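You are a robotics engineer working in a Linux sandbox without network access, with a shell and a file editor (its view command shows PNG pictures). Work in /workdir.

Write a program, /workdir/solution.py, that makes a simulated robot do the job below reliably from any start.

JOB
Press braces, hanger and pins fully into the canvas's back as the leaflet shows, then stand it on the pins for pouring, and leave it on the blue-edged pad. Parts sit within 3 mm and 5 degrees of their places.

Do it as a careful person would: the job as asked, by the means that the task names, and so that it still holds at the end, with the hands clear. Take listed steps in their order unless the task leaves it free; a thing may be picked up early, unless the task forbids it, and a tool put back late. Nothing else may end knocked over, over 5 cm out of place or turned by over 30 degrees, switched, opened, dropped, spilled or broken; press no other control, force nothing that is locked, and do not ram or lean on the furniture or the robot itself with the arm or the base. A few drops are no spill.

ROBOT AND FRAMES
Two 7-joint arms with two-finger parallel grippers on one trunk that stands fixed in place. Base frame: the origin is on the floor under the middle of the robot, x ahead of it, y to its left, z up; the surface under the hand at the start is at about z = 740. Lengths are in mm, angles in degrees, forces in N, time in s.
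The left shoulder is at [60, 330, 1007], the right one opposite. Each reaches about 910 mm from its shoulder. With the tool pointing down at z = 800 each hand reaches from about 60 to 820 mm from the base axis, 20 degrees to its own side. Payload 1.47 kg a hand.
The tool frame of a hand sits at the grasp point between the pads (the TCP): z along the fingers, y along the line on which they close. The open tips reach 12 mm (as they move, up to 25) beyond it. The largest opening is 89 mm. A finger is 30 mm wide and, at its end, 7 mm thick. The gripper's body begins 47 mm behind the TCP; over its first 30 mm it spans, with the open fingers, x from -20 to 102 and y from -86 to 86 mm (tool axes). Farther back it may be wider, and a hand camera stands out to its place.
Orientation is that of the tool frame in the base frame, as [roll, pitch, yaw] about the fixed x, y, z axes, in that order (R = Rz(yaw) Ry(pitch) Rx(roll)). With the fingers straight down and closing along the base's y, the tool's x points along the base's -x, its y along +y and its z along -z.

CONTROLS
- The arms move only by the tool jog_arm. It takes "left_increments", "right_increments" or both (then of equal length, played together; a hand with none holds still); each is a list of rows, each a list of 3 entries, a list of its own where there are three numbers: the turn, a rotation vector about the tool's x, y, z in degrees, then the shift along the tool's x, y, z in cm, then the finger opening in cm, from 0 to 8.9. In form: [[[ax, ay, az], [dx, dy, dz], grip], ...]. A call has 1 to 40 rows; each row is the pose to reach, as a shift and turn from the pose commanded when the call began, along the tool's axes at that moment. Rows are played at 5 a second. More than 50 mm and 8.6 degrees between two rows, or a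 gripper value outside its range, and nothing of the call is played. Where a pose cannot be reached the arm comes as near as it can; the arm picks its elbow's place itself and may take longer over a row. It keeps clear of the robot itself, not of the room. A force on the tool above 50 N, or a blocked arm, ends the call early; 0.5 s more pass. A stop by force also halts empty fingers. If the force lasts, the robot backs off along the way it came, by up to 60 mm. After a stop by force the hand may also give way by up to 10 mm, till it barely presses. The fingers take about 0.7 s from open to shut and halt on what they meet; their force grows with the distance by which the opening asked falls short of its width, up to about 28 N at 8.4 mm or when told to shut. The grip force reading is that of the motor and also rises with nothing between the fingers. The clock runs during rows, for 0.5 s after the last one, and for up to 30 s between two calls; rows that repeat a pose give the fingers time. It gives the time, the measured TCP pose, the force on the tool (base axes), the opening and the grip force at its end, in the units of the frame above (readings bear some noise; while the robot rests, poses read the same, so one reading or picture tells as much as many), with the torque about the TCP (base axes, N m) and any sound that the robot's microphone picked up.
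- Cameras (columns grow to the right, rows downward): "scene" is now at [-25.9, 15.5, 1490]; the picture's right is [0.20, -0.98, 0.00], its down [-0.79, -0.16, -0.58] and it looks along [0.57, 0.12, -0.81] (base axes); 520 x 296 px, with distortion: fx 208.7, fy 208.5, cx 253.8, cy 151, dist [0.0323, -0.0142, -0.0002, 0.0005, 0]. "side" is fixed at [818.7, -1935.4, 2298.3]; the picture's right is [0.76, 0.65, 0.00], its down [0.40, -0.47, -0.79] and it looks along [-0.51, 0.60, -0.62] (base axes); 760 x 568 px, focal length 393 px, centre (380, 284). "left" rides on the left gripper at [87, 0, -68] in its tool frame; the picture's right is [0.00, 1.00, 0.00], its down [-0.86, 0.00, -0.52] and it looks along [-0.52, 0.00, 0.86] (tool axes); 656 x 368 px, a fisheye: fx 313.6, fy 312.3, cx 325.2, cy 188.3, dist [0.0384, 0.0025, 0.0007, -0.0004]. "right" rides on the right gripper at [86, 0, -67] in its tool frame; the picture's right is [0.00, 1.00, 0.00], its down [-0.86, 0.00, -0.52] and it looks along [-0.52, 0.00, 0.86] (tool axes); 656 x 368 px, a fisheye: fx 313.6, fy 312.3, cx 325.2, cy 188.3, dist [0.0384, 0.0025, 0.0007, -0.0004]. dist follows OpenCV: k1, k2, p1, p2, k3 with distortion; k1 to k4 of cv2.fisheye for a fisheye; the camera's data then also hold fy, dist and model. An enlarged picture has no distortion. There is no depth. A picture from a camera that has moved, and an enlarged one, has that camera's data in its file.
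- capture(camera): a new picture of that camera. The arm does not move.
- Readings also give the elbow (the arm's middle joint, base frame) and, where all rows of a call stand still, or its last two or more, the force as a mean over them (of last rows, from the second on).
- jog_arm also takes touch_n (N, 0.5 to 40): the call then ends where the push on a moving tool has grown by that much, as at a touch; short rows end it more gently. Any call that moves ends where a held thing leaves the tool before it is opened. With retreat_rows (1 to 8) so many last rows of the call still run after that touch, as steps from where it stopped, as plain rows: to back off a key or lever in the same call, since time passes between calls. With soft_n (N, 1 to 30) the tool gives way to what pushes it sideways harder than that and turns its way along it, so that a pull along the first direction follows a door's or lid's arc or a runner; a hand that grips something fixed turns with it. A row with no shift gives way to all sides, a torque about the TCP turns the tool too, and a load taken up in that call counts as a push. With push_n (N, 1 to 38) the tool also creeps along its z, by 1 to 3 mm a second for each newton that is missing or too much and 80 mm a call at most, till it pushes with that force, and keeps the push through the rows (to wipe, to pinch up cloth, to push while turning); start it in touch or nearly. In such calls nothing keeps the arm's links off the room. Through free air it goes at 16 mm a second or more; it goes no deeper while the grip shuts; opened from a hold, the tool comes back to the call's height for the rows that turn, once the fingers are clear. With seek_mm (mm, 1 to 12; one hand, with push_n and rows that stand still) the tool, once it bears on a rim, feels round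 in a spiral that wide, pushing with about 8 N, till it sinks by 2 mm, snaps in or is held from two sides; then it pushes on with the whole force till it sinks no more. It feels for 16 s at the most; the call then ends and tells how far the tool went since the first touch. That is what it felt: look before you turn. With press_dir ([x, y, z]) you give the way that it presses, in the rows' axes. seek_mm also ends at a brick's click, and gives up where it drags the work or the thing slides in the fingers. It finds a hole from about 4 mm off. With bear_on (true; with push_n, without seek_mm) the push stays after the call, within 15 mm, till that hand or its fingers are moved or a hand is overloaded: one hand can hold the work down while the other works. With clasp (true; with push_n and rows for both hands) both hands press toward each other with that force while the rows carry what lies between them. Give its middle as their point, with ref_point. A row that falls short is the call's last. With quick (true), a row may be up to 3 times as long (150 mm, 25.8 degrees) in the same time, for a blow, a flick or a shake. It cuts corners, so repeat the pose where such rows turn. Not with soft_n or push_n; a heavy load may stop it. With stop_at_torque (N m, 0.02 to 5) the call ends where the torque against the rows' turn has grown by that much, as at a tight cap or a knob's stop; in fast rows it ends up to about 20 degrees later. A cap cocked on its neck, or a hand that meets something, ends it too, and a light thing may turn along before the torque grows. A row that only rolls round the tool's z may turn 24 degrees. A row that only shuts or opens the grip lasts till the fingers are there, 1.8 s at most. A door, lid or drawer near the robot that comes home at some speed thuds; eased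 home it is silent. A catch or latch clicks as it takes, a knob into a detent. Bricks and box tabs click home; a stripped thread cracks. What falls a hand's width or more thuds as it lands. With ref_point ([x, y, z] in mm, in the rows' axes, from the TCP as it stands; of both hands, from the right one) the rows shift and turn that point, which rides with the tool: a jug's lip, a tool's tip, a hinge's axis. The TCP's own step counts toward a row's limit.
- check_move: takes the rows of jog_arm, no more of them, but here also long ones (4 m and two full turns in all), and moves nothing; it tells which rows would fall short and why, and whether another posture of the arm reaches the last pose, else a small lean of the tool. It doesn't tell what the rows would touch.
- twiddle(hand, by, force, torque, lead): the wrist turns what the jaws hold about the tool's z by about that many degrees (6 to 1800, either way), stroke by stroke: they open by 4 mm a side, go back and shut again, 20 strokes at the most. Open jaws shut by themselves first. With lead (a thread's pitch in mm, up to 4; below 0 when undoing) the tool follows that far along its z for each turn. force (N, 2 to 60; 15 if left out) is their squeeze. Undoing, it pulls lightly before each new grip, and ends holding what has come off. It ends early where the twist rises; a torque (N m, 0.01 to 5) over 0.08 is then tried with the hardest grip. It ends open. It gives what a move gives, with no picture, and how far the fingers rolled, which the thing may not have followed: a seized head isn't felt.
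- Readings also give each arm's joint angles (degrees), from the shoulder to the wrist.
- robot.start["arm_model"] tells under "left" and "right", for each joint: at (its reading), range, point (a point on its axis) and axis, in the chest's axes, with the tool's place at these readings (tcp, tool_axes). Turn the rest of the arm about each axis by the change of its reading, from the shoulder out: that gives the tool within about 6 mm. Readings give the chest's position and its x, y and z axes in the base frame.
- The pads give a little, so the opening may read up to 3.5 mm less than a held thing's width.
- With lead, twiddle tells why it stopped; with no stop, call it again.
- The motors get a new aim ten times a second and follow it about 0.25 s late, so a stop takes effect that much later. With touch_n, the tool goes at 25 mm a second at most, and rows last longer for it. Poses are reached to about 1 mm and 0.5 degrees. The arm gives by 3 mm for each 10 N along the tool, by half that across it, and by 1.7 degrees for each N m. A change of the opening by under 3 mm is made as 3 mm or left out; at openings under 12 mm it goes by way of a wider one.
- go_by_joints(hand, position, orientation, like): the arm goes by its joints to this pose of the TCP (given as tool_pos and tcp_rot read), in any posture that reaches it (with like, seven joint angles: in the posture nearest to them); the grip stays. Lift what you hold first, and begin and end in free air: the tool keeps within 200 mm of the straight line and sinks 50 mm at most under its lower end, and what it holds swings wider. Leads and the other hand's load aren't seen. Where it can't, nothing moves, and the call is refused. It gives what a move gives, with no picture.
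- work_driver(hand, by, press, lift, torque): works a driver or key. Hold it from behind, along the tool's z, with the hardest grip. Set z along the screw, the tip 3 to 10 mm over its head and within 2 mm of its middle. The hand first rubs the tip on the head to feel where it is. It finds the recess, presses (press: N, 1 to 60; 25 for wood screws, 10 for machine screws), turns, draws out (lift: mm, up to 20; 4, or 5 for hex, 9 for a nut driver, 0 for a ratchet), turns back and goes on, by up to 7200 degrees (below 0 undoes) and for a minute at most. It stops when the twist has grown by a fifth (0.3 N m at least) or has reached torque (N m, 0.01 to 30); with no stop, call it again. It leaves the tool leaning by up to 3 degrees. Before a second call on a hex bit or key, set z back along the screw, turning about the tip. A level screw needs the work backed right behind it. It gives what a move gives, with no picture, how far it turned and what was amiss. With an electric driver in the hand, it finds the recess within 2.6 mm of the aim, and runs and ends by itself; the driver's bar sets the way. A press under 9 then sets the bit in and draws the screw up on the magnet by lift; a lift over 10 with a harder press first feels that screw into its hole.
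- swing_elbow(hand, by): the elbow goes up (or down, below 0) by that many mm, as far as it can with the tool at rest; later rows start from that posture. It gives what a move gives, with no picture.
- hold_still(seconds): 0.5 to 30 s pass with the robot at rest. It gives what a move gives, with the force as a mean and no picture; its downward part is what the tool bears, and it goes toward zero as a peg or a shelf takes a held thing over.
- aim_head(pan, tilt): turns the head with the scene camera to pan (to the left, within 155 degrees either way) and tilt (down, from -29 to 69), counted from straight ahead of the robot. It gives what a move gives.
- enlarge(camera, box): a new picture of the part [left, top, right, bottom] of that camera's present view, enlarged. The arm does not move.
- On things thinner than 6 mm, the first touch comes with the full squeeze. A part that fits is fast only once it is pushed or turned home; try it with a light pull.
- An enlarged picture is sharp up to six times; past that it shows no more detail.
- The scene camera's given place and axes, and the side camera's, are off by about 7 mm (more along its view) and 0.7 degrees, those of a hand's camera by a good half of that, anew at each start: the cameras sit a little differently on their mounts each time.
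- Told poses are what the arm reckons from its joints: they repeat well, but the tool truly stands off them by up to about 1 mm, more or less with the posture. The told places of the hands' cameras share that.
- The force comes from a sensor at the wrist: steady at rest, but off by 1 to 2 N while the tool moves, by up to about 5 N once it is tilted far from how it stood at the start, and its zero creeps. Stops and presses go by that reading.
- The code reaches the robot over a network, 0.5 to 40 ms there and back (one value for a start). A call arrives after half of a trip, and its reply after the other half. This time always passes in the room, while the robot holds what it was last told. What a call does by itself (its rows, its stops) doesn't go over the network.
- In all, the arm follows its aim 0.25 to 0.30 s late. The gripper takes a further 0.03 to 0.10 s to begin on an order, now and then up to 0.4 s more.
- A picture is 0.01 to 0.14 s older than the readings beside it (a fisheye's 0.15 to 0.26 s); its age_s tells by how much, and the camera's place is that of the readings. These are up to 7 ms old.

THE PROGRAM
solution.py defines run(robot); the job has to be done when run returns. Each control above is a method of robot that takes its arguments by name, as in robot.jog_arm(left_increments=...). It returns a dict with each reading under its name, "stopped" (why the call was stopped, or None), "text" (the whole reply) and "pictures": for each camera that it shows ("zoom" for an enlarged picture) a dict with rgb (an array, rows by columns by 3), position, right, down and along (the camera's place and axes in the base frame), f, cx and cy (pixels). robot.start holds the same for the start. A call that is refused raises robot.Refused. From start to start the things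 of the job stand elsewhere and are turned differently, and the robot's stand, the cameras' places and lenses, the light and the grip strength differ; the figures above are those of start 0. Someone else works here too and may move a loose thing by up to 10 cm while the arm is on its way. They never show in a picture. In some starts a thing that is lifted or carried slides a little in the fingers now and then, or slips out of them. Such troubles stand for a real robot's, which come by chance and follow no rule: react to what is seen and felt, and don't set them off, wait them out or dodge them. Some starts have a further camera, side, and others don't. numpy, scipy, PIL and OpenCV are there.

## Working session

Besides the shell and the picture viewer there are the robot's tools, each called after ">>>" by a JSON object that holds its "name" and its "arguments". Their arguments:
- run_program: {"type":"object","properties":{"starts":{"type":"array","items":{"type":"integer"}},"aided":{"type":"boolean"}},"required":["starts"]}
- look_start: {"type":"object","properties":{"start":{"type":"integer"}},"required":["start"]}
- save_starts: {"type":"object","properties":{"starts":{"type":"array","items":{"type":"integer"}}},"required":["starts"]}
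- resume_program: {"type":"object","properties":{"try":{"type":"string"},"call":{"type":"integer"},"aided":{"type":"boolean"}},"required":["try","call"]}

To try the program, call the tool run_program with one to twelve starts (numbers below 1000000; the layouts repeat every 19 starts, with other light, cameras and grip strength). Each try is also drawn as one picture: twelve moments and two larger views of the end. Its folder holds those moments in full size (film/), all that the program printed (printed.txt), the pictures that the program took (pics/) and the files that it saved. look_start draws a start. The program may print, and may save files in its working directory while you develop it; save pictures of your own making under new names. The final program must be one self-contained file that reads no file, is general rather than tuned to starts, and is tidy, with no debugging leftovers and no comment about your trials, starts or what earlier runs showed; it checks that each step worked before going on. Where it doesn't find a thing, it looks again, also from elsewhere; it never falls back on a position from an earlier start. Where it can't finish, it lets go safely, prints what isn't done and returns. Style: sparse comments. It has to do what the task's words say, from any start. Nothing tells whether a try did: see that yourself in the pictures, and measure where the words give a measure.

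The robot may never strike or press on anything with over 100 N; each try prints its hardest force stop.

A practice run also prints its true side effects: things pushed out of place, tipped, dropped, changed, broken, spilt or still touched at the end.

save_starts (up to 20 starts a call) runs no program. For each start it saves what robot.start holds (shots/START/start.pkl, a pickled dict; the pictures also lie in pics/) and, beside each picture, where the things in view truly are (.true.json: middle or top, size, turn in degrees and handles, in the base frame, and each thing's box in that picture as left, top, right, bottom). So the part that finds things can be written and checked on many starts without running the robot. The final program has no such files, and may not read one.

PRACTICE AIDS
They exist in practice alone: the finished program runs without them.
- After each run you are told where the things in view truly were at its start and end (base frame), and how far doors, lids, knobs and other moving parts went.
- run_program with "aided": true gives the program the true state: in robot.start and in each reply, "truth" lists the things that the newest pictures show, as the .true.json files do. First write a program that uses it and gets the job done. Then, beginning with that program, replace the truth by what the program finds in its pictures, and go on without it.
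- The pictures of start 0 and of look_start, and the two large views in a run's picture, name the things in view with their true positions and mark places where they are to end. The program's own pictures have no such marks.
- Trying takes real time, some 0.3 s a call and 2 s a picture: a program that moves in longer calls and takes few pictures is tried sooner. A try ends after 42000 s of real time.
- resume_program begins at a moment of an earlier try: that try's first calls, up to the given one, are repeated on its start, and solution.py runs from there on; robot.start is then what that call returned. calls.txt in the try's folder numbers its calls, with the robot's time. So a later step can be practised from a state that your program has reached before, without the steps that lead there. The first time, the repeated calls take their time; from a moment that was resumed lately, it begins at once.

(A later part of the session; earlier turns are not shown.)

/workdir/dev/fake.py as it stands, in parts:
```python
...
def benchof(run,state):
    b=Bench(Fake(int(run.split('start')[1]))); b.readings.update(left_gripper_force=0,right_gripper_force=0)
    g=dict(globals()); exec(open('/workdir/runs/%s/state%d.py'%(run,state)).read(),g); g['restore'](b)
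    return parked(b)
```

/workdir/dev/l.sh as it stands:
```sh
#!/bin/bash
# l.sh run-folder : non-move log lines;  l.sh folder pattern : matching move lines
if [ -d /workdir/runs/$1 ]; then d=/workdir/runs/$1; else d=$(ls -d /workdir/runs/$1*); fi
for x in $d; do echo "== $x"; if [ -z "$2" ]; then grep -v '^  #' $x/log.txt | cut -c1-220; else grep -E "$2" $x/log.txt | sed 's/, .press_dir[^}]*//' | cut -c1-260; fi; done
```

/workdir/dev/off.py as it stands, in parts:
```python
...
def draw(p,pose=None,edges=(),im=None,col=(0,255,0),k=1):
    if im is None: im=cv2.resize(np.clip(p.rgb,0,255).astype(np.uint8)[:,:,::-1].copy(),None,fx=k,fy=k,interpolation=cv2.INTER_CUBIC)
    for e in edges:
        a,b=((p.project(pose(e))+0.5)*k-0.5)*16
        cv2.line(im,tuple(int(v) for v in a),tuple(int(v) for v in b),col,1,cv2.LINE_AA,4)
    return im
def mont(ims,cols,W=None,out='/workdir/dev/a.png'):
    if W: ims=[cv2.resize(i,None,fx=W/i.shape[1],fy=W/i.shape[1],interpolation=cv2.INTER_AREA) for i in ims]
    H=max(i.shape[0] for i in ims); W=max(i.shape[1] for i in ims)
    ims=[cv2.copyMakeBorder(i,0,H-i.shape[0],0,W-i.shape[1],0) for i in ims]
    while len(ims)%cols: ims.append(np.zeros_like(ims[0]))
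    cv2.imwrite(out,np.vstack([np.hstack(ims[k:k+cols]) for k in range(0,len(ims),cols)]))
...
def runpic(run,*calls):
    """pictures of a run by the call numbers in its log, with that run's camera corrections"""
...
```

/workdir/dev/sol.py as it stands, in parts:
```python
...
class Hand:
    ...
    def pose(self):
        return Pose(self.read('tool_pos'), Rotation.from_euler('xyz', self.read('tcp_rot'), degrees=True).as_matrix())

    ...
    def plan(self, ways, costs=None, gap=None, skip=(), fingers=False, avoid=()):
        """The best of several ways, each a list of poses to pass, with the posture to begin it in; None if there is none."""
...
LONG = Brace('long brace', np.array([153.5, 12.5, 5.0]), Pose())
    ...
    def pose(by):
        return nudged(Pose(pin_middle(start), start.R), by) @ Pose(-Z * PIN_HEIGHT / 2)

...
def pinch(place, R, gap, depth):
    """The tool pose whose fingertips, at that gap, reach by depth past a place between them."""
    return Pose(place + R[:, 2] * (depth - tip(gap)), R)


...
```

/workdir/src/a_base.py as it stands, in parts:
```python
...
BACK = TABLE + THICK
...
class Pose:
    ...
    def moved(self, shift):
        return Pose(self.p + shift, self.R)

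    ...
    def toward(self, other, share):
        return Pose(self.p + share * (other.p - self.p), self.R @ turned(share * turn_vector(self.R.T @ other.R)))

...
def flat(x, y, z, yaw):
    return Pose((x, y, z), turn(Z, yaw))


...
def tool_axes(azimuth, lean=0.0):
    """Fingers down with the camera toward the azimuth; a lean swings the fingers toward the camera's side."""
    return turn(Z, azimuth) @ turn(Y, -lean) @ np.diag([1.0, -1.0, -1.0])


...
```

>>> {"name": "run_program", "arguments": {"starts": [19,22,24,25,28,30,31,32,35,36,37,26], "aided": true}}

```text
start 19: the program ran to its end; ended at 1177 s after 883 calls; force stops 0; side effects: none; picture: runs/043_start19/film.png
truly, at the start (base frame, mm): blue-edged pad top [555.0, 170.0, 740.0], turned -90.0 degrees; pouring canvas middle [537.0, 176.0, 749.0], turned 12.0 degrees; long brace middle [556.0, 511.0, 765.0], turned 17.0 degrees; short brace middle [572.0, 457.0, 765.0], turned -73.0 degrees; sawtooth hanger middle [658.0, -286.0, 746.0], turned 73.0 degrees; red push pin middle [465.0, -203.0, 750.0], turned -89.0 degrees; red push pin middle [653.0, -155.0, 750.0], turned -53.0 degrees; red push pin middle [625.0, -220.0, 750.0], turned -75.0 degrees; red push pin middle [493.0, -286.0, 750.0], turned -97.0 degrees; pin block middle [548.0, -138.0, 750.0], turned -97.0 degrees; brace rest middle [564.0, 484.0, 750.0], turned -73.0 degrees
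truly, at the end (base frame, mm): blue-edged pad top [555.0, 170.0, 740.0], turned -90.0 degrees; pouring canvas middle [544.0, 174.0, 781.0], turned 100.0 degrees; long brace middle [544.0, 174.0, 777.0], turned -80.0 degrees; short brace middle [544.0, 174.0, 777.0], turned -80.0 degrees; sawtooth hanger middle [668.0, 196.0, 772.0], turned 100.0 degrees; red push pin middle [397.0, 309.0, 762.0], turned -33.0 degrees; red push pin middle [690.0, 39.0, 762.0], turned -122.0 degrees; red push pin middle [634.0, 352.0, 762.0], turned -122.0 degrees; red push pin middle [453.0, -4.0, 761.0], turned 65.0 degrees; brace rest middle [564.0, 484.0, 750.0], turned -73.0 degrees
While fitting the short brace: the short brace did not snap home.
The canvas stands on its pins on the pad.

start 22: the program ran to its end; ended at 939 s after 670 calls; force stops 1, the hardest at 50 N; side effects: none; picture: runs/043_start22/film.png
truly, at the start (base frame, mm): blue-edged pad top [655.0, -30.0, 740.0], turned -90.0 degrees; pouring canvas middle [664.0, -20.0, 749.0], turned -45.0 degrees; long brace middle [694.0, 327.0, 765.0], turned -2.0 degrees; short brace middle [691.0, 271.0, 765.0], turned -92.0 degrees; sawtooth hanger middle [534.0, -286.0, 746.0], turned 54.0 degrees; red push pin middle [676.0, -459.0, 750.0], turned -143.0 degrees; red push pin middle [758.0, -295.0, 750.0], turned -60.0 degrees; red push pin middle [498.0, -340.0, 750.0], turned -139.0 degrees; red push pin middle [525.0, -455.0, 750.0], turned -153.0 degrees; pin block middle [630.0, -345.0, 750.0], turned -90.0 degrees
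truly, at the end (base frame, mm): blue-edged pad top [655.0, -30.0, 740.0], turned -90.0 degrees; pouring canvas middle [643.0, -2.0, 782.0], turned 90.0 degrees; long brace middle [643.0, -2.0, 778.0], turned -90.0 degrees; short brace middle [643.0, -2.0, 778.0], turned -90.0 degrees; sawtooth hanger middle [769.0, -2.0, 772.0], turned 90.0 degrees; red push pin middle [765.0, 157.0, 762.0], turned -109.0 degrees; red push pin middle [763.0, -161.0, 762.0], turned -121.0 degrees; red push pin middle [524.0, 158.0, 762.0], turned -75.0 degrees; red push pin middle [522.0, -160.0, 761.0], turned 67.0 degrees; pin block middle [630.0, -345.0, 750.0], turned -90.0 degrees
The canvas stands on its pins on the pad.

start 24: the program ran to its end; ended at 1431 s after 991 calls; force stops 0; side effects: none; picture: runs/043_start24/film.png
truly, at the start (base frame, mm): blue-edged pad top [655.0, 170.0, 740.0], turned -90.0 degrees; pouring canvas middle [699.0, 174.0, 749.0], turned -90.0 degrees; long brace middle [648.0, 516.0, 765.0], turned 15.0 degrees; short brace middle [663.0, 462.0, 765.0], turned -75.0 degrees; sawtooth hanger middle [738.0, -289.0, 746.0], turned -80.0 degrees; red push pin middle [548.0, -229.0, 750.0], turned 141.0 degrees; red push pin middle [758.0, -80.0, 750.0], turned 31.0 degrees; red push pin middle [580.0, -221.0, 750.0], turned -123.0 degrees; red push pin middle [621.0, -255.0, 750.0], turned -33.0 degrees; pin block middle [630.0, -145.0, 750.0], turned -90.0 degrees; brace rest middle [656.0, 489.0, 750.0], turned -75.0 degrees
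truly, at the end (base frame, mm): blue-edged pad top [655.0, 170.0, 740.0], turned -90.0 degrees; pouring canvas middle [643.0, 142.0, 781.0], turned 91.0 degrees; long brace middle [643.0, 142.0, 777.0], turned 91.0 degrees; short brace middle [643.0, 142.0, 777.0], turned -89.0 degrees; sawtooth hanger middle [769.0, 143.0, 772.0], turned 91.0 degrees; red push pin middle [762.0, 302.0, 762.0], turned 161.0 degrees; red push pin middle [765.0, -16.0, 762.0], turned -89.0 degrees; red push pin middle [521.0, 300.0, 762.0], turned 156.0 degrees; red push pin middle [524.0, -18.0, 762.0], turned 57.0 degrees; brace rest middle [656.0, 489.0, 750.0], turned -75.0 degrees
While fitting the fourth pin: the canvas slipped in the fingers.
While fitting the fourth pin: the canvas slipped in the fingers.
While fitting the fourth pin: the fingers met something over the pin.
While fitting the fourth pin: the canvas slipped in the fingers.
While fitting the fourth pin: the pin slipped in the fingers.
The canvas stands on its pins on the pad.

start 25: the program ran to its end; ended at 943 s after 688 calls; force stops 0; side effects: none; picture: runs/043_start25/film.png
truly, at the start (base frame, mm): blue-edged pad top [705.0, 70.0, 740.0], turned -90.0 degrees; pouring canvas middle [665.0, 78.0, 749.0], turned 93.0 degrees; long brace middle [656.0, 422.0, 765.0], turned -2.0 degrees; short brace middle [654.0, 366.0, 765.0], turned -92.0 degrees; sawtooth hanger middle [810.0, -212.0, 746.0], turned 138.0 degrees; red push pin middle [527.0, -307.0, 750.0], turned -163.0 degrees; red push pin middle [650.0, -161.0, 750.0], turned 79.0 degrees; red push pin middle [593.0, -332.0, 750.0], turned -85.0 degrees; red push pin middle [572.0, -243.0, 750.0], turned -151.0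 degrees; pin block middle [677.0, -234.0, 750.0], turned -93.0 degrees; brace rest middle [655.0, 394.0, 750.0], turned -92.0 degrees
truly, at the end (base frame, mm): blue-edged pad top [705.0, 70.0, 740.0], turned -90.0 degrees; pouring canvas middle [635.0, 71.0, 749.0], turned 90.0 degrees; long brace middle [635.0, 71.0, 753.0], turned -90.0 degrees; short brace middle [642.0, 298.0, 745.0], turned -97.0 degrees; sawtooth hanger middle [810.0, -212.0, 746.0], turned 138.0 degrees; red push pin middle [527.0, -307.0, 750.0], turned -163.0 degrees; red push pin middle [650.0, -161.0, 750.0], turned 79.0 degrees; red push pin middle [593.0, -332.0, 750.0], turned -85.0 degrees; red push pin middle [572.0, -243.0, 750.0], turned -151.0 degrees
While fitting the short brace: the short brace slipped in the fingers.
While fitting the short brace: the short brace was not found.
While fitting the short brace: the short brace was not found.
While fitting the short brace: the short brace was not found.
While fitting the short brace: the short brace was not found.
While fitting the short brace: the short brace was not found.
While fitting the short brace: the short brace was not found.
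While fitting the short brace: the short brace was not found.
Not done: fitting the short brace, fitting the hanger, fitting the first pin, fitting the second pin, fitting the third pin, fitting the fourth pin, standing the canvas on its pins.

start 28: the program ran to its end; ended at 1972 s after 1606 calls; force stops 0; side effects: none; picture: runs/043_start28/film.png
truly, at the start (base frame, mm): blue-edged pad top [505.0, 20.0, 740.0], turned -90.0 degrees; pouring canvas middle [497.0, 46.0, 749.0], turned 97.0 degrees; long brace middle [550.0, 371.0, 765.0], turned -13.0 degrees; short brace middle [538.0, 316.0, 765.0], turned -103.0 degrees; sawtooth hanger middle [340.0, -419.0, 746.0], turned -1.0 degrees; red push pin middle [590.0, -350.0, 750.0], turned -176.0 degrees; red push pin middle [628.0, -291.0, 750.0], turned -139.0 degrees; red push pin middle [369.0, -319.0, 750.0], turned 178.0 degrees; red push pin middle [421.0, -427.0, 750.0], turned -91.0 degrees; pin block middle [480.0, -295.0, 750.0], turned -90.0 degrees; brace rest middle [544.0, 344.0, 750.0], turned -103.0 degrees; leaflet middle [792.0, 77.0, 873.0], turned -90.0 degrees
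truly, at the end (base frame, mm): blue-edged pad top [505.0, 20.0, 740.0], turned -90.0 degrees; pouring canvas middle [503.0, 18.0, 749.0], turned 90.0 degrees; long brace middle [503.0, 18.0, 753.0], turned -90.0 degrees; short brace middle [503.0, 18.0, 753.0], turned -90.0 degrees; sawtooth hanger middle [377.0, 19.0, 758.0], turned 90.0 degrees; red push pin middle [590.0, -350.0, 750.0], turned -176.0 degrees; red push pin middle [628.0, -291.0, 750.0], turned -139.0 degrees; red push pin middle [369.0, -319.0, 750.0], turned 178.0 degrees; red push pin middle [601.0, -120.0, 764.0], turned 12.0 degrees; pin block middle [480.0, -295.0, 750.0], turned -90.0 degrees; brace rest middle [544.0, 344.0, 750.0], turned -103.0 degrees
While fitting the first pin: the pin 2 did not snap home.
While fitting the first pin: no pin could be picked up.
While fitting the first pin: no pin could be picked up.
While fitting the first pin: no pin could be picked up.
While fitting the first pin: no pin could be picked up.
While fitting the first pin: no pin could be picked up.
While fitting the first pin: no pin could be picked up.
While fitting the first pin: no pin could be picked up.
Not done: fitting the first pin, fitting the second pin, fitting the third pin, fitting the fourth pin, standing the canvas on its pins.

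start 30: the program ran to its end; ended at 1839 s after 1466 calls; force stops 0; side effects: none; picture: runs/043_start30/film.png
truly, at the start (base frame, mm): blue-edged pad top [505.0, 120.0, 740.0], turned -90.0 degrees; pouring canvas middle [539.0, 105.0, 749.0], turned 176.0 degrees; long brace middle [571.0, 474.0, 765.0], turned 3.0 degrees; short brace middle [574.0, 418.0, 765.0], turned -87.0 degrees; sawtooth hanger middle [338.0, -288.0, 746.0], turned 26.0 degrees; red push pin middle [402.0, -287.0, 750.0], turned -93.0 degrees; red push pin middle [517.0, -167.0, 770.0], turned 50.0 degrees; red push pin middle [544.0, -270.0, 750.0], turned -118.0 degrees; red push pin middle [523.0, -286.0, 750.0], turned -56.0 degrees; pin block middle [480.0, -195.0, 750.0], turned -90.0 degrees; brace rest middle [572.0, 446.0, 750.0], turned -87.0 degrees; leaflet middle [841.0, 105.0, 873.0], turned -89.0 degrees
truly, at the end (base frame, mm): blue-edged pad top [505.0, 120.0, 740.0], turned -90.0 degrees; pouring canvas middle [504.0, 77.0, 749.0], turned 90.0 degrees; long brace middle [504.0, 77.0, 753.0], turned -90.0 degrees; short brace middle [504.0, 77.0, 753.0], turned -90.0 degrees; sawtooth hanger middle [378.0, 77.0, 758.0], turned 90.0 degrees; red push pin middle [384.0, 236.0, 769.0], turned -49.0 degrees; red push pin middle [625.0, -82.0, 768.0], turned -19.0 degrees; red push pin middle [383.0, -82.0, 768.0], turned -51.0 degrees; red push pin middle [341.0, 389.0, 761.0], turned -105.0 degrees; brace rest middle [572.0, 446.0, 750.0], turned -87.0 degrees; pin block middle [480.0, -195.0, 750.0], turned -90.0 degrees
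While fitting the long brace: the long brace slipped in the fingers.
While fitting the short brace: the short brace slipped in the fingers.
While fitting the first pin: the pin slipped in the fingers.
While fitting the second pin: the pin slipped in the fingers.
While fitting the fourth pin: no loose pin was found.
While fitting the fourth pin: no loose pin was found.
While fitting the fourth pin: no loose pin was found.
While fitting the fourth pin: no loose pin was found.
While fitting the fourth pin: no loose pin was found.
While fitting the fourth pin: no loose pin was found.
While fitting the fourth pin: no loose pin was found.
While fitting the fourth pin: no loose pin was found.
Not done: fitting the fourth pin, standing the canvas on its pins.

start 31: the program ran to its end; ended at 301 s after 223 calls; force stops 0; side effects: none; picture: runs/043_start31/film.png
truly, at the start (base frame, mm): blue-edged pad top [605.0, 20.0, 740.0], turned -90.0 degrees; pouring canvas middle [641.0, 31.0, 749.0], turned -105.0 degrees; long brace middle [692.0, 359.0, 765.0], turned -1.0 degrees; short brace middle [692.0, 303.0, 765.0], turned -91.0 degrees; sawtooth hanger middle [467.0, -253.0, 746.0], turned 110.0 degrees; red push pin middle [466.0, -315.0, 750.0], turned -177.0 degrees; red push pin middle [653.0, -430.0, 750.0], turned -87.0 degrees; red push pin middle [421.0, -385.0, 750.0], turned -173.0 degrees; red push pin middle [534.0, -401.0, 756.0], turned -98.0 degrees; pin block middle [569.0, -338.0, 750.0], turned -104.0 degrees; brace rest middle [692.0, 331.0, 750.0], turned -91.0 degrees
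truly, at the end (base frame, mm): blue-edged pad top [605.0, 20.0, 740.0], turned -90.0 degrees; pouring canvas middle [534.0, 18.0, 749.0], turned 90.0 degrees; long brace middle [692.0, 359.0, 765.0], turned -1.0 degrees; short brace middle [692.0, 303.0, 765.0], turned -91.0 degrees; sawtooth hanger middle [467.0, -253.0, 746.0], turned 110.0 degrees; red push pin middle [466.0, -315.0, 750.0], turned -177.0 degrees; red push pin middle [653.0, -430.0, 750.0], turned -87.0 degrees; red push pin middle [421.0, -385.0, 750.0], turned -173.0 degrees; red push pin middle [534.0, -401.0, 756.0], turned -98.0 degrees; pin block middle [569.0, -338.0, 750.0], turned -104.0 degrees
While fitting the long brace: the left hand cannot reach there.
While fitting the long brace: the left hand cannot reach there.
While fitting the long brace: the left hand cannot reach there.
While fitting the long brace: the left hand cannot reach there.
While fitting the long brace: the left hand cannot reach there.
While fitting the long brace: the left hand cannot reach there.
While fitting the long brace: the left hand cannot reach there.
While fitting the long brace: the left hand cannot reach there.
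Not done: fitting the long brace, fitting the short brace, fitting the hanger, fitting the first pin, fitting the second pin, fitting the third pin, fitting the fourth pin, standing the canvas on its pins.

start 32: the program ran to its end; ended at 1342 s after 1001 calls; force stops 0; side effects: none; picture: runs/043_start32/film.png
truly, at the start (base frame, mm): blue-edged pad top [605.0, 120.0, 740.0], turned -90.0 degrees; pouring canvas middle [594.0, 154.0, 749.0], turned -91.0 degrees; long brace middle [581.0, 501.0, 765.0], turned 5.0 degrees; short brace middle [586.0, 445.0, 765.0], turned -85.0 degrees; sawtooth hanger middle [712.0, -190.0, 746.0], turned 86.0 degrees; red push pin middle [441.0, -162.0, 750.0], turned -126.0 degrees; red push pin middle [623.0, -98.0, 750.0], turned -73.0 degrees; red push pin middle [437.0, -195.0, 750.0], turned -162.0 degrees; red push pin middle [605.0, -224.0, 770.0], turned 170.0 degrees; pin block middle [590.0, -169.0, 750.0], turned -85.0 degrees; brace rest middle [583.0, 473.0, 750.0], turned -85.0 degrees
truly, at the end (base frame, mm): blue-edged pad top [605.0, 120.0, 740.0], turned -90.0 degrees; pouring canvas middle [557.0, 120.0, 781.0], turned 90.0 degrees; long brace middle [557.0, 120.0, 777.0], turned -90.0 degrees; short brace middle [557.0, 120.0, 777.0], turned -90.0 degrees; sawtooth hanger middle [683.0, 121.0, 772.0], turned 90.0 degrees; red push pin middle [679.0, -38.0, 762.0], turned -162.0 degrees; red push pin middle [436.0, 279.0, 762.0], turned -59.0 degrees; red push pin middle [676.0, 280.0, 762.0], turned -131.0 degrees; red push pin middle [438.0, -39.0, 762.0], turned 5.0 degrees; brace rest middle [583.0, 473.0, 750.0], turned -85.0 degrees
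While fitting the second pin: the pin did not go into its hole.
While fitting the second pin: the pin is not where it was.
While fitting the fourth pin: the pin was missed.
The canvas stands on its pins on the pad.

start 35: the program ran to its end; ended at 1200 s after 867 calls; force stops 1, the hardest at 50 N; side effects: none; picture: runs/043_start35/film.png
truly, at the start (base frame, mm): blue-edged pad top [555.0, 20.0, 740.0], turned -90.0 degrees; pouring canvas middle [582.0, 75.0, 749.0], turned -94.0 degrees; long brace middle [496.0, 398.0, 765.0], turned 12.0 degrees; short brace middle [507.0, 343.0, 765.0], turned -78.0 degrees; sawtooth hanger middle [776.0, -264.0, 746.0], turned -3.0 degrees; red push pin middle [557.0, -363.0, 750.0], turned 109.0 degrees; red push pin middle [438.0, -310.0, 770.0], turned -1.0 degrees; red push pin middle [401.0, -302.0, 750.0], turned 73.0 degrees; red push pin middle [651.0, -244.0, 750.0], turned 150.0 degrees; pin block middle [530.0, -295.0, 750.0], turned -90.0 degrees; brace rest middle [501.0, 370.0, 750.0], turned -78.0 degrees; leaflet middle [849.0, 99.0, 873.0], turned -90.0 degrees
truly, at the end (base frame, mm): blue-edged pad top [555.0, 20.0, 740.0], turned -90.0 degrees; pouring canvas middle [542.0, -10.0, 781.0], turned 90.0 degrees; long brace middle [542.0, -10.0, 777.0], turned -90.0 degrees; short brace middle [542.0, -10.0, 777.0], turned -90.0 degrees; sawtooth hanger middle [668.0, -9.0, 772.0], turned 90.0 degrees; red push pin middle [421.0, 148.0, 761.0], turned -45.0 degrees; red push pin middle [662.0, 150.0, 762.0], turned 139.0 degrees; red push pin middle [664.0, -168.0, 762.0], turned -159.0 degrees; red push pin middle [423.0, -170.0, 762.0], turned -89.0 degrees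; brace rest middle [501.0, 370.0, 750.0], turned -78.0 degrees; pin block middle [530.0, -295.0, 750.0], turned -90.0 degrees
While fitting the short brace: the short brace did not snap home.
The canvas stands on its pins on the pad.

start 36: the program ran to its end; ended at 996 s after 730 calls; force stops 0; side effects: none; picture: runs/043_start36/film.png
truly, at the start (base frame, mm): blue-edged pad top [605.0, 120.0, 740.0], turned -90.0 degrees; pouring canvas middle [618.0, 134.0, 749.0], turned -171.0 degrees; long brace middle [601.0, 486.0, 765.0], turned -18.0 degrees; short brace middle [583.0, 433.0, 765.0], turned -108.0 degrees; sawtooth hanger middle [785.0, -250.0, 746.0], turned 113.0 degrees; red push pin middle [450.0, -319.0, 750.0], turned 172.0 degrees; red push pin middle [440.0, -219.0, 750.0], turned 146.0 degrees; red push pin middle [588.0, -281.0, 750.0], turned -84.0 degrees; red push pin middle [417.0, -143.0, 750.0], turned -109.0 degrees; pin block middle [580.0, -195.0, 750.0], turned -90.0 degrees; brace rest middle [592.0, 459.0, 750.0], turned -108.0 degrees
truly, at the end (base frame, mm): blue-edged pad top [605.0, 120.0, 740.0], turned -90.0 degrees; pouring canvas middle [593.0, 93.0, 781.0], turned 90.0 degrees; long brace middle [593.0, 93.0, 777.0], turned -90.0 degrees; short brace middle [593.0, 93.0, 777.0], turned -90.0 degrees; sawtooth hanger middle [719.0, 93.0, 772.0], turned 90.0 degrees; red push pin middle [472.0, -66.0, 762.0], turned 74.0 degrees; red push pin middle [714.0, 252.0, 762.0], turned -131.0 degrees; red push pin middle [473.0, 252.0, 761.0], turned 8.0 degrees; red push pin middle [713.0, -66.0, 762.0], turned -162.0 degrees; brace rest middle [592.0, 459.0, 750.0], turned -108.0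 degrees
The canvas stands on its pins on the pad.

start 37: the program ran to its end; ended at 1107 s after 807 calls; force stops 0; side effects: none; picture: runs/043_start37/film.png
truly, at the start (base frame, mm): blue-edged pad top [505.0, 20.0, 740.0], turned -90.0 degrees; pouring canvas middle [526.0, -2.0, 749.0], turned 14.0 degrees; long brace middle [490.0, 399.0, 765.0], turned -22.0 degrees; short brace middle [468.0, 347.0, 765.0], turned -112.0 degrees; sawtooth hanger middle [666.0, -235.0, 746.0], turned -43.0 degrees; red push pin middle [361.0, -269.0, 750.0], turned 109.0 degrees; red push pin middle [534.0, -381.0, 750.0], turned -92.0 degrees; red push pin middle [504.0, -430.0, 750.0], turned -35.0 degrees; red push pin middle [366.0, -322.0, 750.0], turned 85.0 degrees; pin block middle [480.0, -295.0, 750.0], turned -90.0 degrees; brace rest middle [479.0, 373.0, 750.0], turned -112.0 degrees
truly, at the end (base frame, mm): blue-edged pad top [505.0, 20.0, 740.0], turned -90.0 degrees; pouring canvas middle [491.0, -11.0, 781.0], turned 90.0 degrees; long brace middle [491.0, -11.0, 777.0], turned -90.0 degrees; short brace middle [491.0, -11.0, 777.0], turned -90.0 degrees; sawtooth hanger middle [617.0, -10.0, 772.0], turned 90.0 degrees; red push pin middle [370.0, 148.0, 762.0], turned 86.0 degrees; red push pin middle [613.0, -169.0, 762.0], turned -144.0 degrees; red push pin middle [372.0, -170.0, 761.0], turned -108.0 degrees; red push pin middle [611.0, 149.0, 762.0], turned -147.0 degrees; brace rest middle [479.0, 373.0, 750.0], turned -112.0 degrees; pin block middle [480.0, -295.0, 750.0], turned -90.0 degrees
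While fitting the hanger: the hanger is not where it was.
While fitting the fourth pin: the pin slipped in the fingers.
The canvas stands on its pins on the pad.

start 26: the program ran to its end; ended at 1137 s after 813 calls; force stops 0; side effects: none; picture: runs/043_start26/film.png
truly, at the start (base frame, mm): blue-edged pad top [655.0, -30.0, 740.0], turned -90.0 degrees; pouring canvas middle [677.0, 31.0, 749.0], turned 179.0 degrees; long brace middle [633.0, 290.0, 765.0], turned 3.0 degrees; short brace middle [636.0, 234.0, 765.0], turned -87.0 degrees; sawtooth hanger middle [683.0, -508.0, 746.0], turned -43.0 degrees; red push pin middle [521.0, -414.0, 750.0], turned -178.0 degrees; red push pin middle [648.0, -354.0, 750.0], turned -170.0 degrees; red push pin middle [767.0, -302.0, 750.0], turned -118.0 degrees; red push pin middle [659.0, -390.0, 750.0], turned -51.0 degrees; brace rest middle [634.0, 262.0, 750.0], turned -87.0 degrees; pin block middle [548.0, -329.0, 750.0], turned -90.0 degrees
truly, at the end (base frame, mm): blue-edged pad top [655.0, -30.0, 740.0], turned -90.0 degrees; pouring canvas middle [642.0, -2.0, 781.0], turned 90.0 degrees; long brace middle [642.0, -2.0, 777.0], turned -90.0 degrees; short brace middle [642.0, -2.0, 777.0], turned -90.0 degrees; sawtooth hanger middle [768.0, -2.0, 772.0], turned 89.0 degrees; red push pin middle [521.0, -160.0, 762.0], turned 49.0 degrees; red push pin middle [522.0, 158.0, 762.0], turned -47.0 degrees; red push pin middle [763.0, 157.0, 762.0], turned -133.0 degrees; red push pin middle [762.0, -161.0, 761.0], turned -34.0 degrees; pin block middle [548.0, -329.0, 750.0], turned -90.0 degrees
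While fitting the short brace: the short brace slipped in the fingers.
While fitting the third pin: the pin slipped in the fingers.
The canvas stands on its pins on the pad.
```

```bash
cd /workdir; dev/l.sh 043_start25 "slipped|left the tool|^short brace|STATE|TROUBLE" | cut -c1-330 | head -24; dev/l.sh 043_start31 "^long|->|STATE|TROUBLE" | head -16; grep -n "pic" runs/043_start25/log.txt | awk -F'#' '{print $2}' | awk '$1>185 && $1<260{printf "%s ",$1}'
```

```text
== /workdir/runs/043_start25
STATE 9 1 clock 11.90
STATE 43 2 clock 48.50
STATE 53 3 clock 58.30
STATE 94 4 clock 104.90
STATE 117 5 clock 132.50
short brace [(np.float64(0.9), [654.0, 367.0, 769.0]), (np.float64(0.0), [758.0, 305.0, 776.0]), (np.float64(0.0), [615.0, 400.0, 776.0]), (np.float64(0.2), [664.0, 277.0, 766.0]), (np.float64(0.9), [654.0, 367.0, 769.0]), (np.float64(0.09), [665.0, 367.0, 765
STATE 128 6 clock 149.70
STATE 151 7 clock 183.20
STATE 197 8 clock 246.10
short brace [(np.float64(0.9), [654.0, 367.0, 769.0]), (np.float64(0.03), [669.0, 280.0, 777.0]), (np.float64(0.0), [758.0, 305.0, 775.0]), (np.float64(0.16), [659.0, 261.0, 757.0]), (np.float64(0.9), [654.0, 367.0, 769.0]), (np.float64(0.14), [651.0, 233.0, 7
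  #215 272s jog l [679.9, 258.1, 807.8] [-179.8, 0.1, -0.9] F [0.2, -0.2, -0.3] g 0.00 q [4, 40, 3, 87, -3, 53, 7]  stopped in row 8 (left hand): the held thing left the tool; the commanded pose is now the measured one 
TROUBLE fitting the short brace the short brace slipped in the fingers call 216
short brace [(np.float64(0.23), [641.0, 302.0, 760.0]), (np.float64(0.24), [660.0, 268.0, 755.0]), (np.float64(0.17), [651.0, 303.0, 770.0]), (np.float64(0.0), [638.0, 275.0, 770.0]), (np.float64(0.07), [640.0, 302.0, 763.0]), (np.float64(0.39), [648.0, 302.0,
short brace [(np.float64(0.19), [637.0, 303.0, 761.0]), (np.float64(0.18), [658.0, 271.0, 762.0]), (np.float64(0.0), [632.0, 276.0, 769.0]), (np.float64(0.0), [605.0, 276.0, 769.0]), (np.float64(0.22), [637.0, 303.0, 762.0]), (np.float64(0.14), [644.0, 301.0, 
short brace [(np.float64(0.0), [749.0, 281.0, 776.0]), (np.float64(0.13), [752.0, 289.0, 761.0]), (np.float64(0.0), [748.0, 304.0, 769.0]), (np.float64(0.0), [766.0, 303.0, 766.0]), (np.float64(0.07), [743.0, 287.0, 753.0]), (np.float64(0.0), [732.0, 288.0, 75
short brace [(np.float64(0.62), [643.0, 295.0, 755.0]), (np.float64(0.0), [638.0, 278.0, 772.0]), (np.float64(0.06), [640.0, 292.0, 762.0]), (np.float64(0.0), [637.0, 258.0, 769.0]), (np.float64(0.15), [640.0, 294.0, 758.0]), (np.float64(0.03), [627.0, 298.0, 
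short brace [(np.float64(0.17), [638.0, 293.0, 758.0]), (np.float64(0.32), [644.0, 290.0, 762.0]), (np.float64(0.0), [631.0, 259.0, 766.0]), (np.float64(0.0), [634.0, 278.0, 767.0]), (np.float64(0.18), [638.0, 293.0, 758.0]), (np.float64(0.34), [644.0, 290.0, 
short brace [(np.float64(0.57), [644.0, 294.0, 754.0]), (np.float64(0.07), [640.0, 290.0, 760.0]), (np.float64(0.0), [638.0, 258.0, 765.0]), (np.float64(0.0), [639.0, 274.0, 766.0]), (np.float64(0.08), [640.0, 290.0, 760.0]), (np.float64(0.05), [633.0, 295.0, 
short brace [(np.float64(0.0), [645.0, 730.0, 764.0]), (np.float64(0.0), [693.0, 766.0, 765.0]), (np.float64(0.0), [761.0, 763.0, 776.0]), (np.float64(0.0), [706.0, 765.0, 768.0]), (np.float64(0.0), [860.0, 806.0, 767.0]), (np.float64(0.0), [672.0, 808.0, 764.
short brace [(np.float64(0.0), [601.0, 730.0, 767.0]), (np.float64(0.0), [502.0, 602.0, 766.0]), (np.float64(0.0), [604.0, 705.0, 765.0]), (np.float64(0.0), [502.0, 627.0, 766.0]), (np.float64(0.05), [559.0, 808.0, 765.0]), (np.float64(0.05), [546.0, 808.0, 76
short brace [(np.float64(0.0), [815.0, 762.0, 771.0]), (np.float64(0.0), [771.0, 730.0, 764.0]), (np.float64(0.0), [788.0, 729.0, 771.0]), (np.float64(0.0), [749.0, 729.0, 772.0]), (np.float64(0.0), [761.0, 806.0, 765.0]), (np.float64(0.11), [872.0, 810.0, 759
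short brace [(np.float64(0.01), [664.0, -136.0, 767.0]), (np.float64(0.0), [746.0, -163.0, 769.0]), (np.float64(0.13), [660.0, -119.0, 759.0]), (np.float64(0.03), [744.0, -136.0, 768.0]), (np.float64(0.0), [695.0, -189.0, 767.0]), (np.float64(0.0), [707.0, -19
short brace [(np.float64(0.04), [659.0, -137.0, 768.0]), (np.float64(0.0), [742.0, -171.0, 794.0]), (np.float64(0.12), [658.0, -124.0, 765.0]), (np.float64(0.0), [641.0, -99.0, 766.0]), (np.float64(0.05), [689.0, -192.0, 762.0]), (np.float64(0.0), [704.0, -189
== /workdir/runs/043_start31
STATE 9 1 clock 12.10
   -> <[637.8  35.8 758. ] [   0.     0.  -105.4]> [{'centre': [641.0, 31.0, 749.0], 'yaw': -105.0, 'tilt': 0}]
STATE 47 2 clock 60.30
STATE 57 3 clock 70.30
   -> <[642.3  32.1 758. ] [   0.    -0.  -104.8]> [{'centre': [641.0, 31.0, 749.0], 'yaw': -105.0, 'tilt': 0}]
STATE 95 4 clock 115.50
STATE 118 5 clock 141.50
   -> <[691.2 302.  768.9] [-0.  -0.  -0.9]> [{'centre': [692.0, 303.0, 765.0], 'yaw': -91.0, 'tilt': 0}]
long brace [(np.float64(0.89), [692.0, 358.0, 769.0]), (np.float64(0.18), [604.0, 227.0, 772.0]), (np.float64(0.0), [612.0, 254.0, 774.0]), (np.float64(0.0), [729.0, 301.0, 768.0]), (np.float64(0.0), [664.0, 198.0, 767.0]), (np.float64(0.18), [604.0, 227.0, 77
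   -> <[692.1 358.2 768.6] [-0.  -0.  -0.9]> [{'centre': [692.0, 359.0, 765.0], 'yaw': -1.0, 'tilt': 0}]
STATE 130 6 clock 157.60
   -> <[640.5  31.  758. ] [  -0.    -0.  -105.3]> [{'centre': [641.0, 31.0, 749.0], 'yaw': -105.0, 'tilt': 0}]
   -> <[533.3  17.2 758. ] [-0.  0. 90.]> [{'centre': [534.0, 18.0, 749.0], 'yaw': 90.0, 'tilt': 0}]
STATE 155 7 clock 203.00
long brace [(np.float64(0.91), [692.0, 358.0, 769.0]), (np.float64(0.12), [604.0, 226.0, 772.0]), (np.float64(0.0), [612.0, 251.0, 770.0]), (np.float64(0.0), [592.0, 252.0, 773.0]), (np.float64(0.12), [604.0, 226.0, 772.0]), (np.float64(0.0), [590.0, 225.0, 76
190 203 209 223 226 230 234 242 246 249 257 
```

```bash
cd /workdir; cat > /tmp/t.py <<'E'
from off import *
ps=runpic('043_start25',226,230,242,249)
mont([draw(p) for p in ps],2,700)
E
dev/py /tmp/t.py; cat dev/fake.py; sed -n '/#209/,/#217/p' runs/043_start25/log.txt | cut -c1-140
```

```text
from off import *
import pickle
class Fake:
    def __init__(s,n): s.start=pickle.load(open('/workdir/shots/%d/start.pkl'%(n%19),'rb')); s.truth=None
def bench(n,pins=None):
    b=Bench(Fake(n)); T=truth(n)
    b.pad=flat(*T['blue-edged pad'][0][0],0)
    c,yaw,_=T.get('leaflet',[(b.pad.p+(285,0,133),-90,0)])[0]; foot=flat(*c,yaw); b.put_leaflet(flat(*(c-turn(Z,yaw)@SHEET((0,150,0)))[:2],TABLE,yaw))
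    c,yaw,_=T['pin block'][0]; b.things['block']=Box(flat(*c,yaw),np.array([55.,90,10]))
    c,yaw,_=T.get('brace rest',[(b.pad.p+(0,340,10),-90,0)])[0]; b.things['rest']=Box(flat(*c,yaw),np.array([56.,112,10]))
    if pins: b.put_pins(pins)
    b.put_canvas(work_place(b,90))
    return b
def scan_pins(n):
    import os
    d='/workdir/runs/010_start%d'%n; f=d+'/pins.pkl'
    if not os.path.exists(f):
        F=sorted(glob.glob(d+'/pics/*zoom.png'))[-4:-1]; cal=pickle.load(open(d+'/cal.pkl','rb')); P=[load(x,Pose(cal[2],cal[3])) for x in F]
        pad=flat(*truth(n)['blue-edged pad'][0][0],0); old=sol.dbg; sol.dbg=lambda*a:None
        pins=find_pins(P,Box(pad@Pose((10,-340,0)),(270,200))); sol.dbg=old
        pickle.dump([(p.p,p.R) for p in pins],open(f,'wb'))
    return [Pose(*p) for p in pickle.load(open(f,'rb'))]
def setq(b,h,q):
    p,R=(a[0] for a in h.chain.forward(q[None])[:2])
    b.readings[h.side+'_joint angles']=q; b.readings[h.side+'_tool_pos']=p; b.readings[h.side+'_tcp_rot']=Rotation.from_matrix(R).as_euler('xyz',degrees=True)
def parked(b):
    for h in (b.left,b.right): setq(b,h,h.plan([[h.rest]])[1])
    return b
def benchof(run,state):
    b=Bench(Fake(int(run.split('start')[1]))); b.readings.update(left_gripper_force=0,right_gripper_force=0)
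    g=dict(globals()); exec(open('/workdir/runs/%s/state%d.py'%(run,state)).read(),g); g['restore'](b)
    return parked(b)
  #209 pic {'camera': 'left', 'box': [271, 0, 398, 346]}
pick <[653.8 367.2 768.5] [ 0.   0.  -1.6]> <[653.6 367.  770.3] [ 0.  -0.1 -1.6]> 0.93
  #210 264s jog l [697.7, 366.5, 806.6] [-179.9, 0.0, -1.6] F [0.3, -0.3, -0.7] g 38.40 q [-5, 43, 2, 82, -2, 55, -4]   
  #211 264s jog l [700.1, 365.5, 807.2] [179.6, -0.1, -1.6] F [0.4, -0.3, -0.2] g 38.40 q [-5, 43, 2, 81, -1, 55, -4]   
  #213 267s jog l [697.7, 366.0, 787.7] [-179.9, 0.0, -1.6] F [0.4, -0.2, -0.2] g 38.40 q [-5, 44, 2, 83, -2, 53, -4] {'touch_n': 4}  
  #214 270s jog l [697.6, 366.0, 787.7] [-179.9, 0.0, -1.6] F [0.3, -0.3, 0.5] g 25.30 q [-5, 44, 2, 83, -2, 53, -4]   
  #215 272s jog l [679.9, 258.1, 807.8] [-179.8, 0.1, -0.9] F [0.2, -0.2, -0.3] g 0.00 q [4, 40, 3, 87, -3, 53, 7]  stopped in row 8 (left h
TROUBLE fitting the short brace the short brace slipped in the fingers call 216
  #217 276s jog l [679.6, 257.5, 858.0] [-179.9, 0.0, -0.9] F [0.4, 0.1, -0.4] g 0.00 q [4, 36, 3, 85, -2, 59, 7]   
```

View /workdir/dev/a.png

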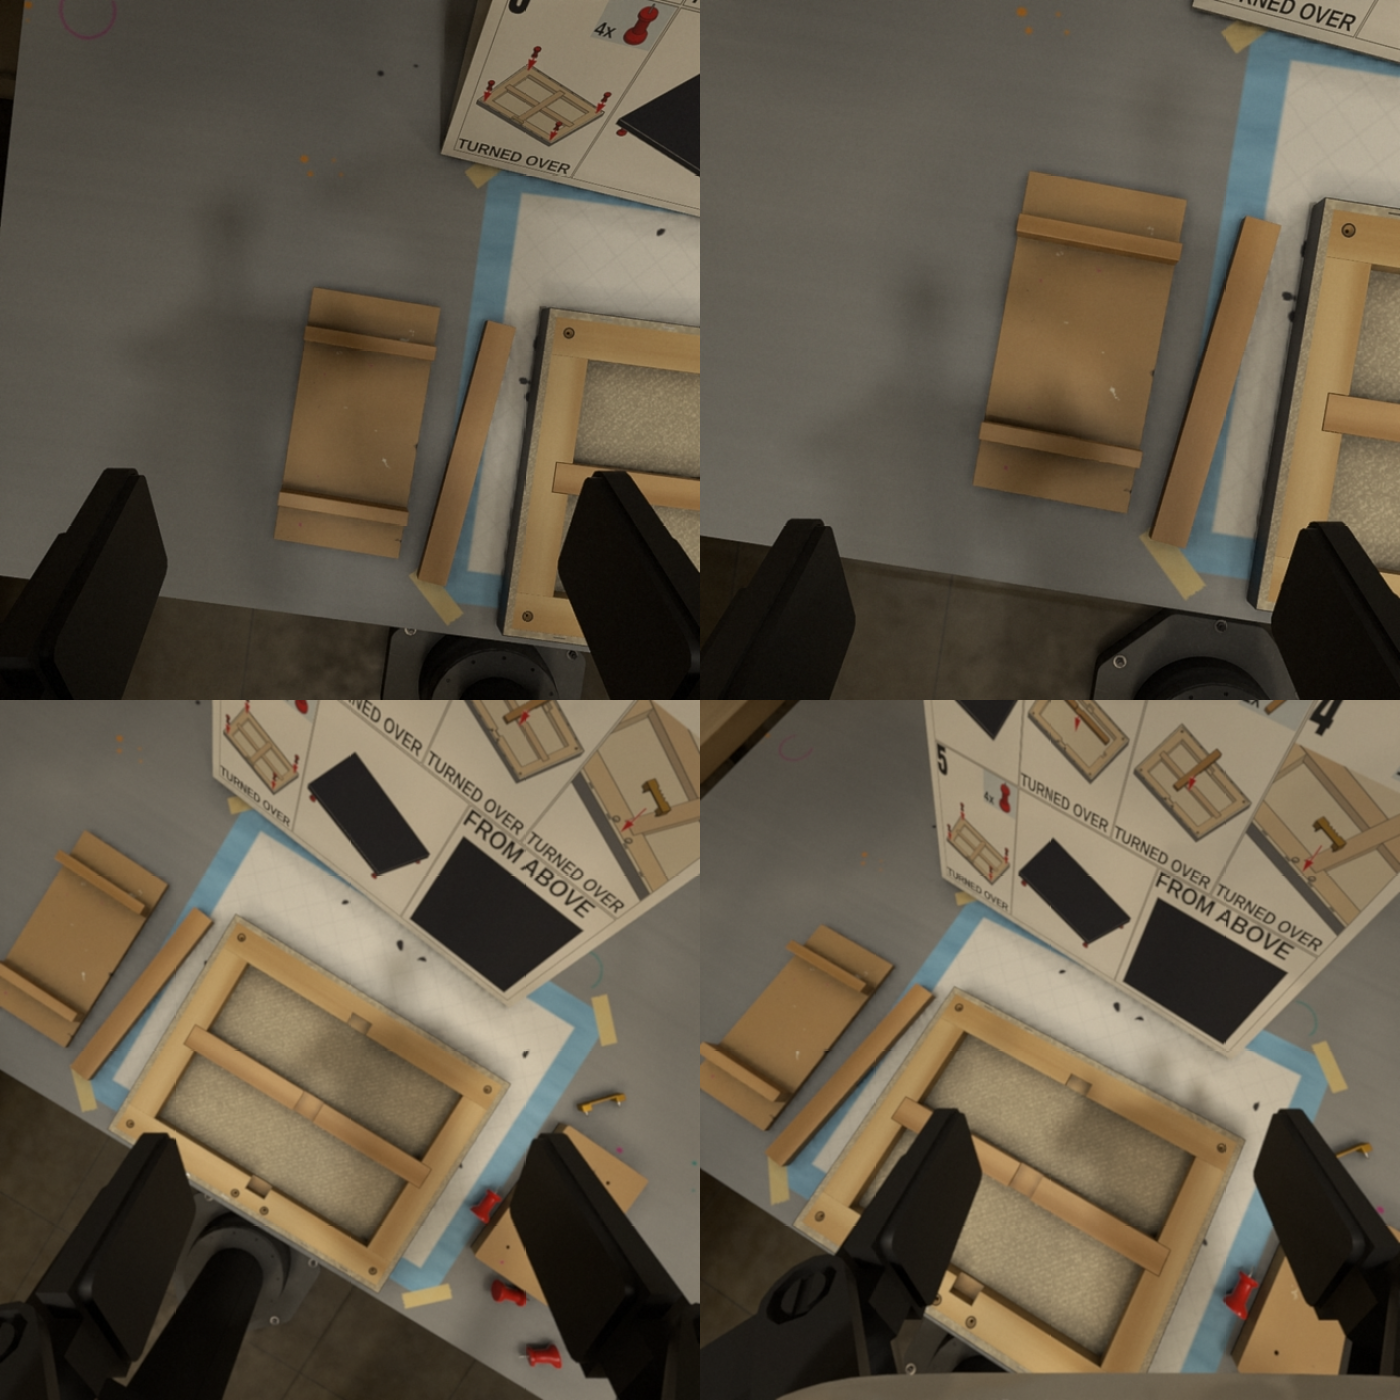

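```bash
cd /workdir; cat > /tmp/t.py <<'E'
from fake import *
b=benchof('043_start31',155)
hand=b.left; brace=LONG; gap=25
lying=b.things['long brace'].pose@Pose(5*Z); print(lying,b.canvas,b.things['leaflet'])
for end, seat, lean in product((0, 180), (brace.seat, brace.seat @ flat(0, 0, 0, 180)), (0, 12, 24,-15)):
    grip = pinch(np.array([brace.half[0] - 70, 0, abs(lean) / 8 - 8]), tool_axes(0, lean), gap, 0)
    start, goal = lying @ flat(0, 0, 0, end), b.canvas @ seat
    high = max(start.p[2], BACK + 12) + 22
    near, over = flat(goal.p[0], start.p[1], high, start.yaw), flat(*goal.p[:2], high, goal.yaw)
    path = [start.moved(45 * Z), start, flat(*start.p[:2], high, start.yaw), near]
    way=[pose @ grip for pose in path + [near.toward(over, k / 5) for k in range(1, 6)] + [goal]]
    ok=[bool(hand.plan([way[:k]],gap=39)) for k in range(1,11)]
    free=bool(hand.plan([way],gap=39,skip=('leaflet',)))
    print(end,round(seat.yaw),lean,''.join('+' if o else '-' for o in ok),free)
E
dev/py /tmp/t.py
```

```text
<[692.1 358.2 768.6] [-0.  -0.  -0.9]> <[533.3  17.2 758. ] [-0.  0. 90.]> Box(pose=<[946.2  38.3 863.1] [ 62.   -0.  -93.7]>, half=array([215., 155.,  25.]))
0 0 0 +++------- False
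0 0 12 +++------- False
0 0 24 +++------- False
0 0 -15 ---------- False
0 180 0 +++------- False
0 180 12 +++------- False
0 180 24 +++------- False
0 180 -15 ---------- False
180 0 0 +++------- False
180 0 12 +++------- False
180 0 24 +++------- False
180 0 -15 +++------- False
180 180 0 +++------- False
180 180 12 +++------- False
180 180 24 +++------- False
180 180 -15 +++------- False
```

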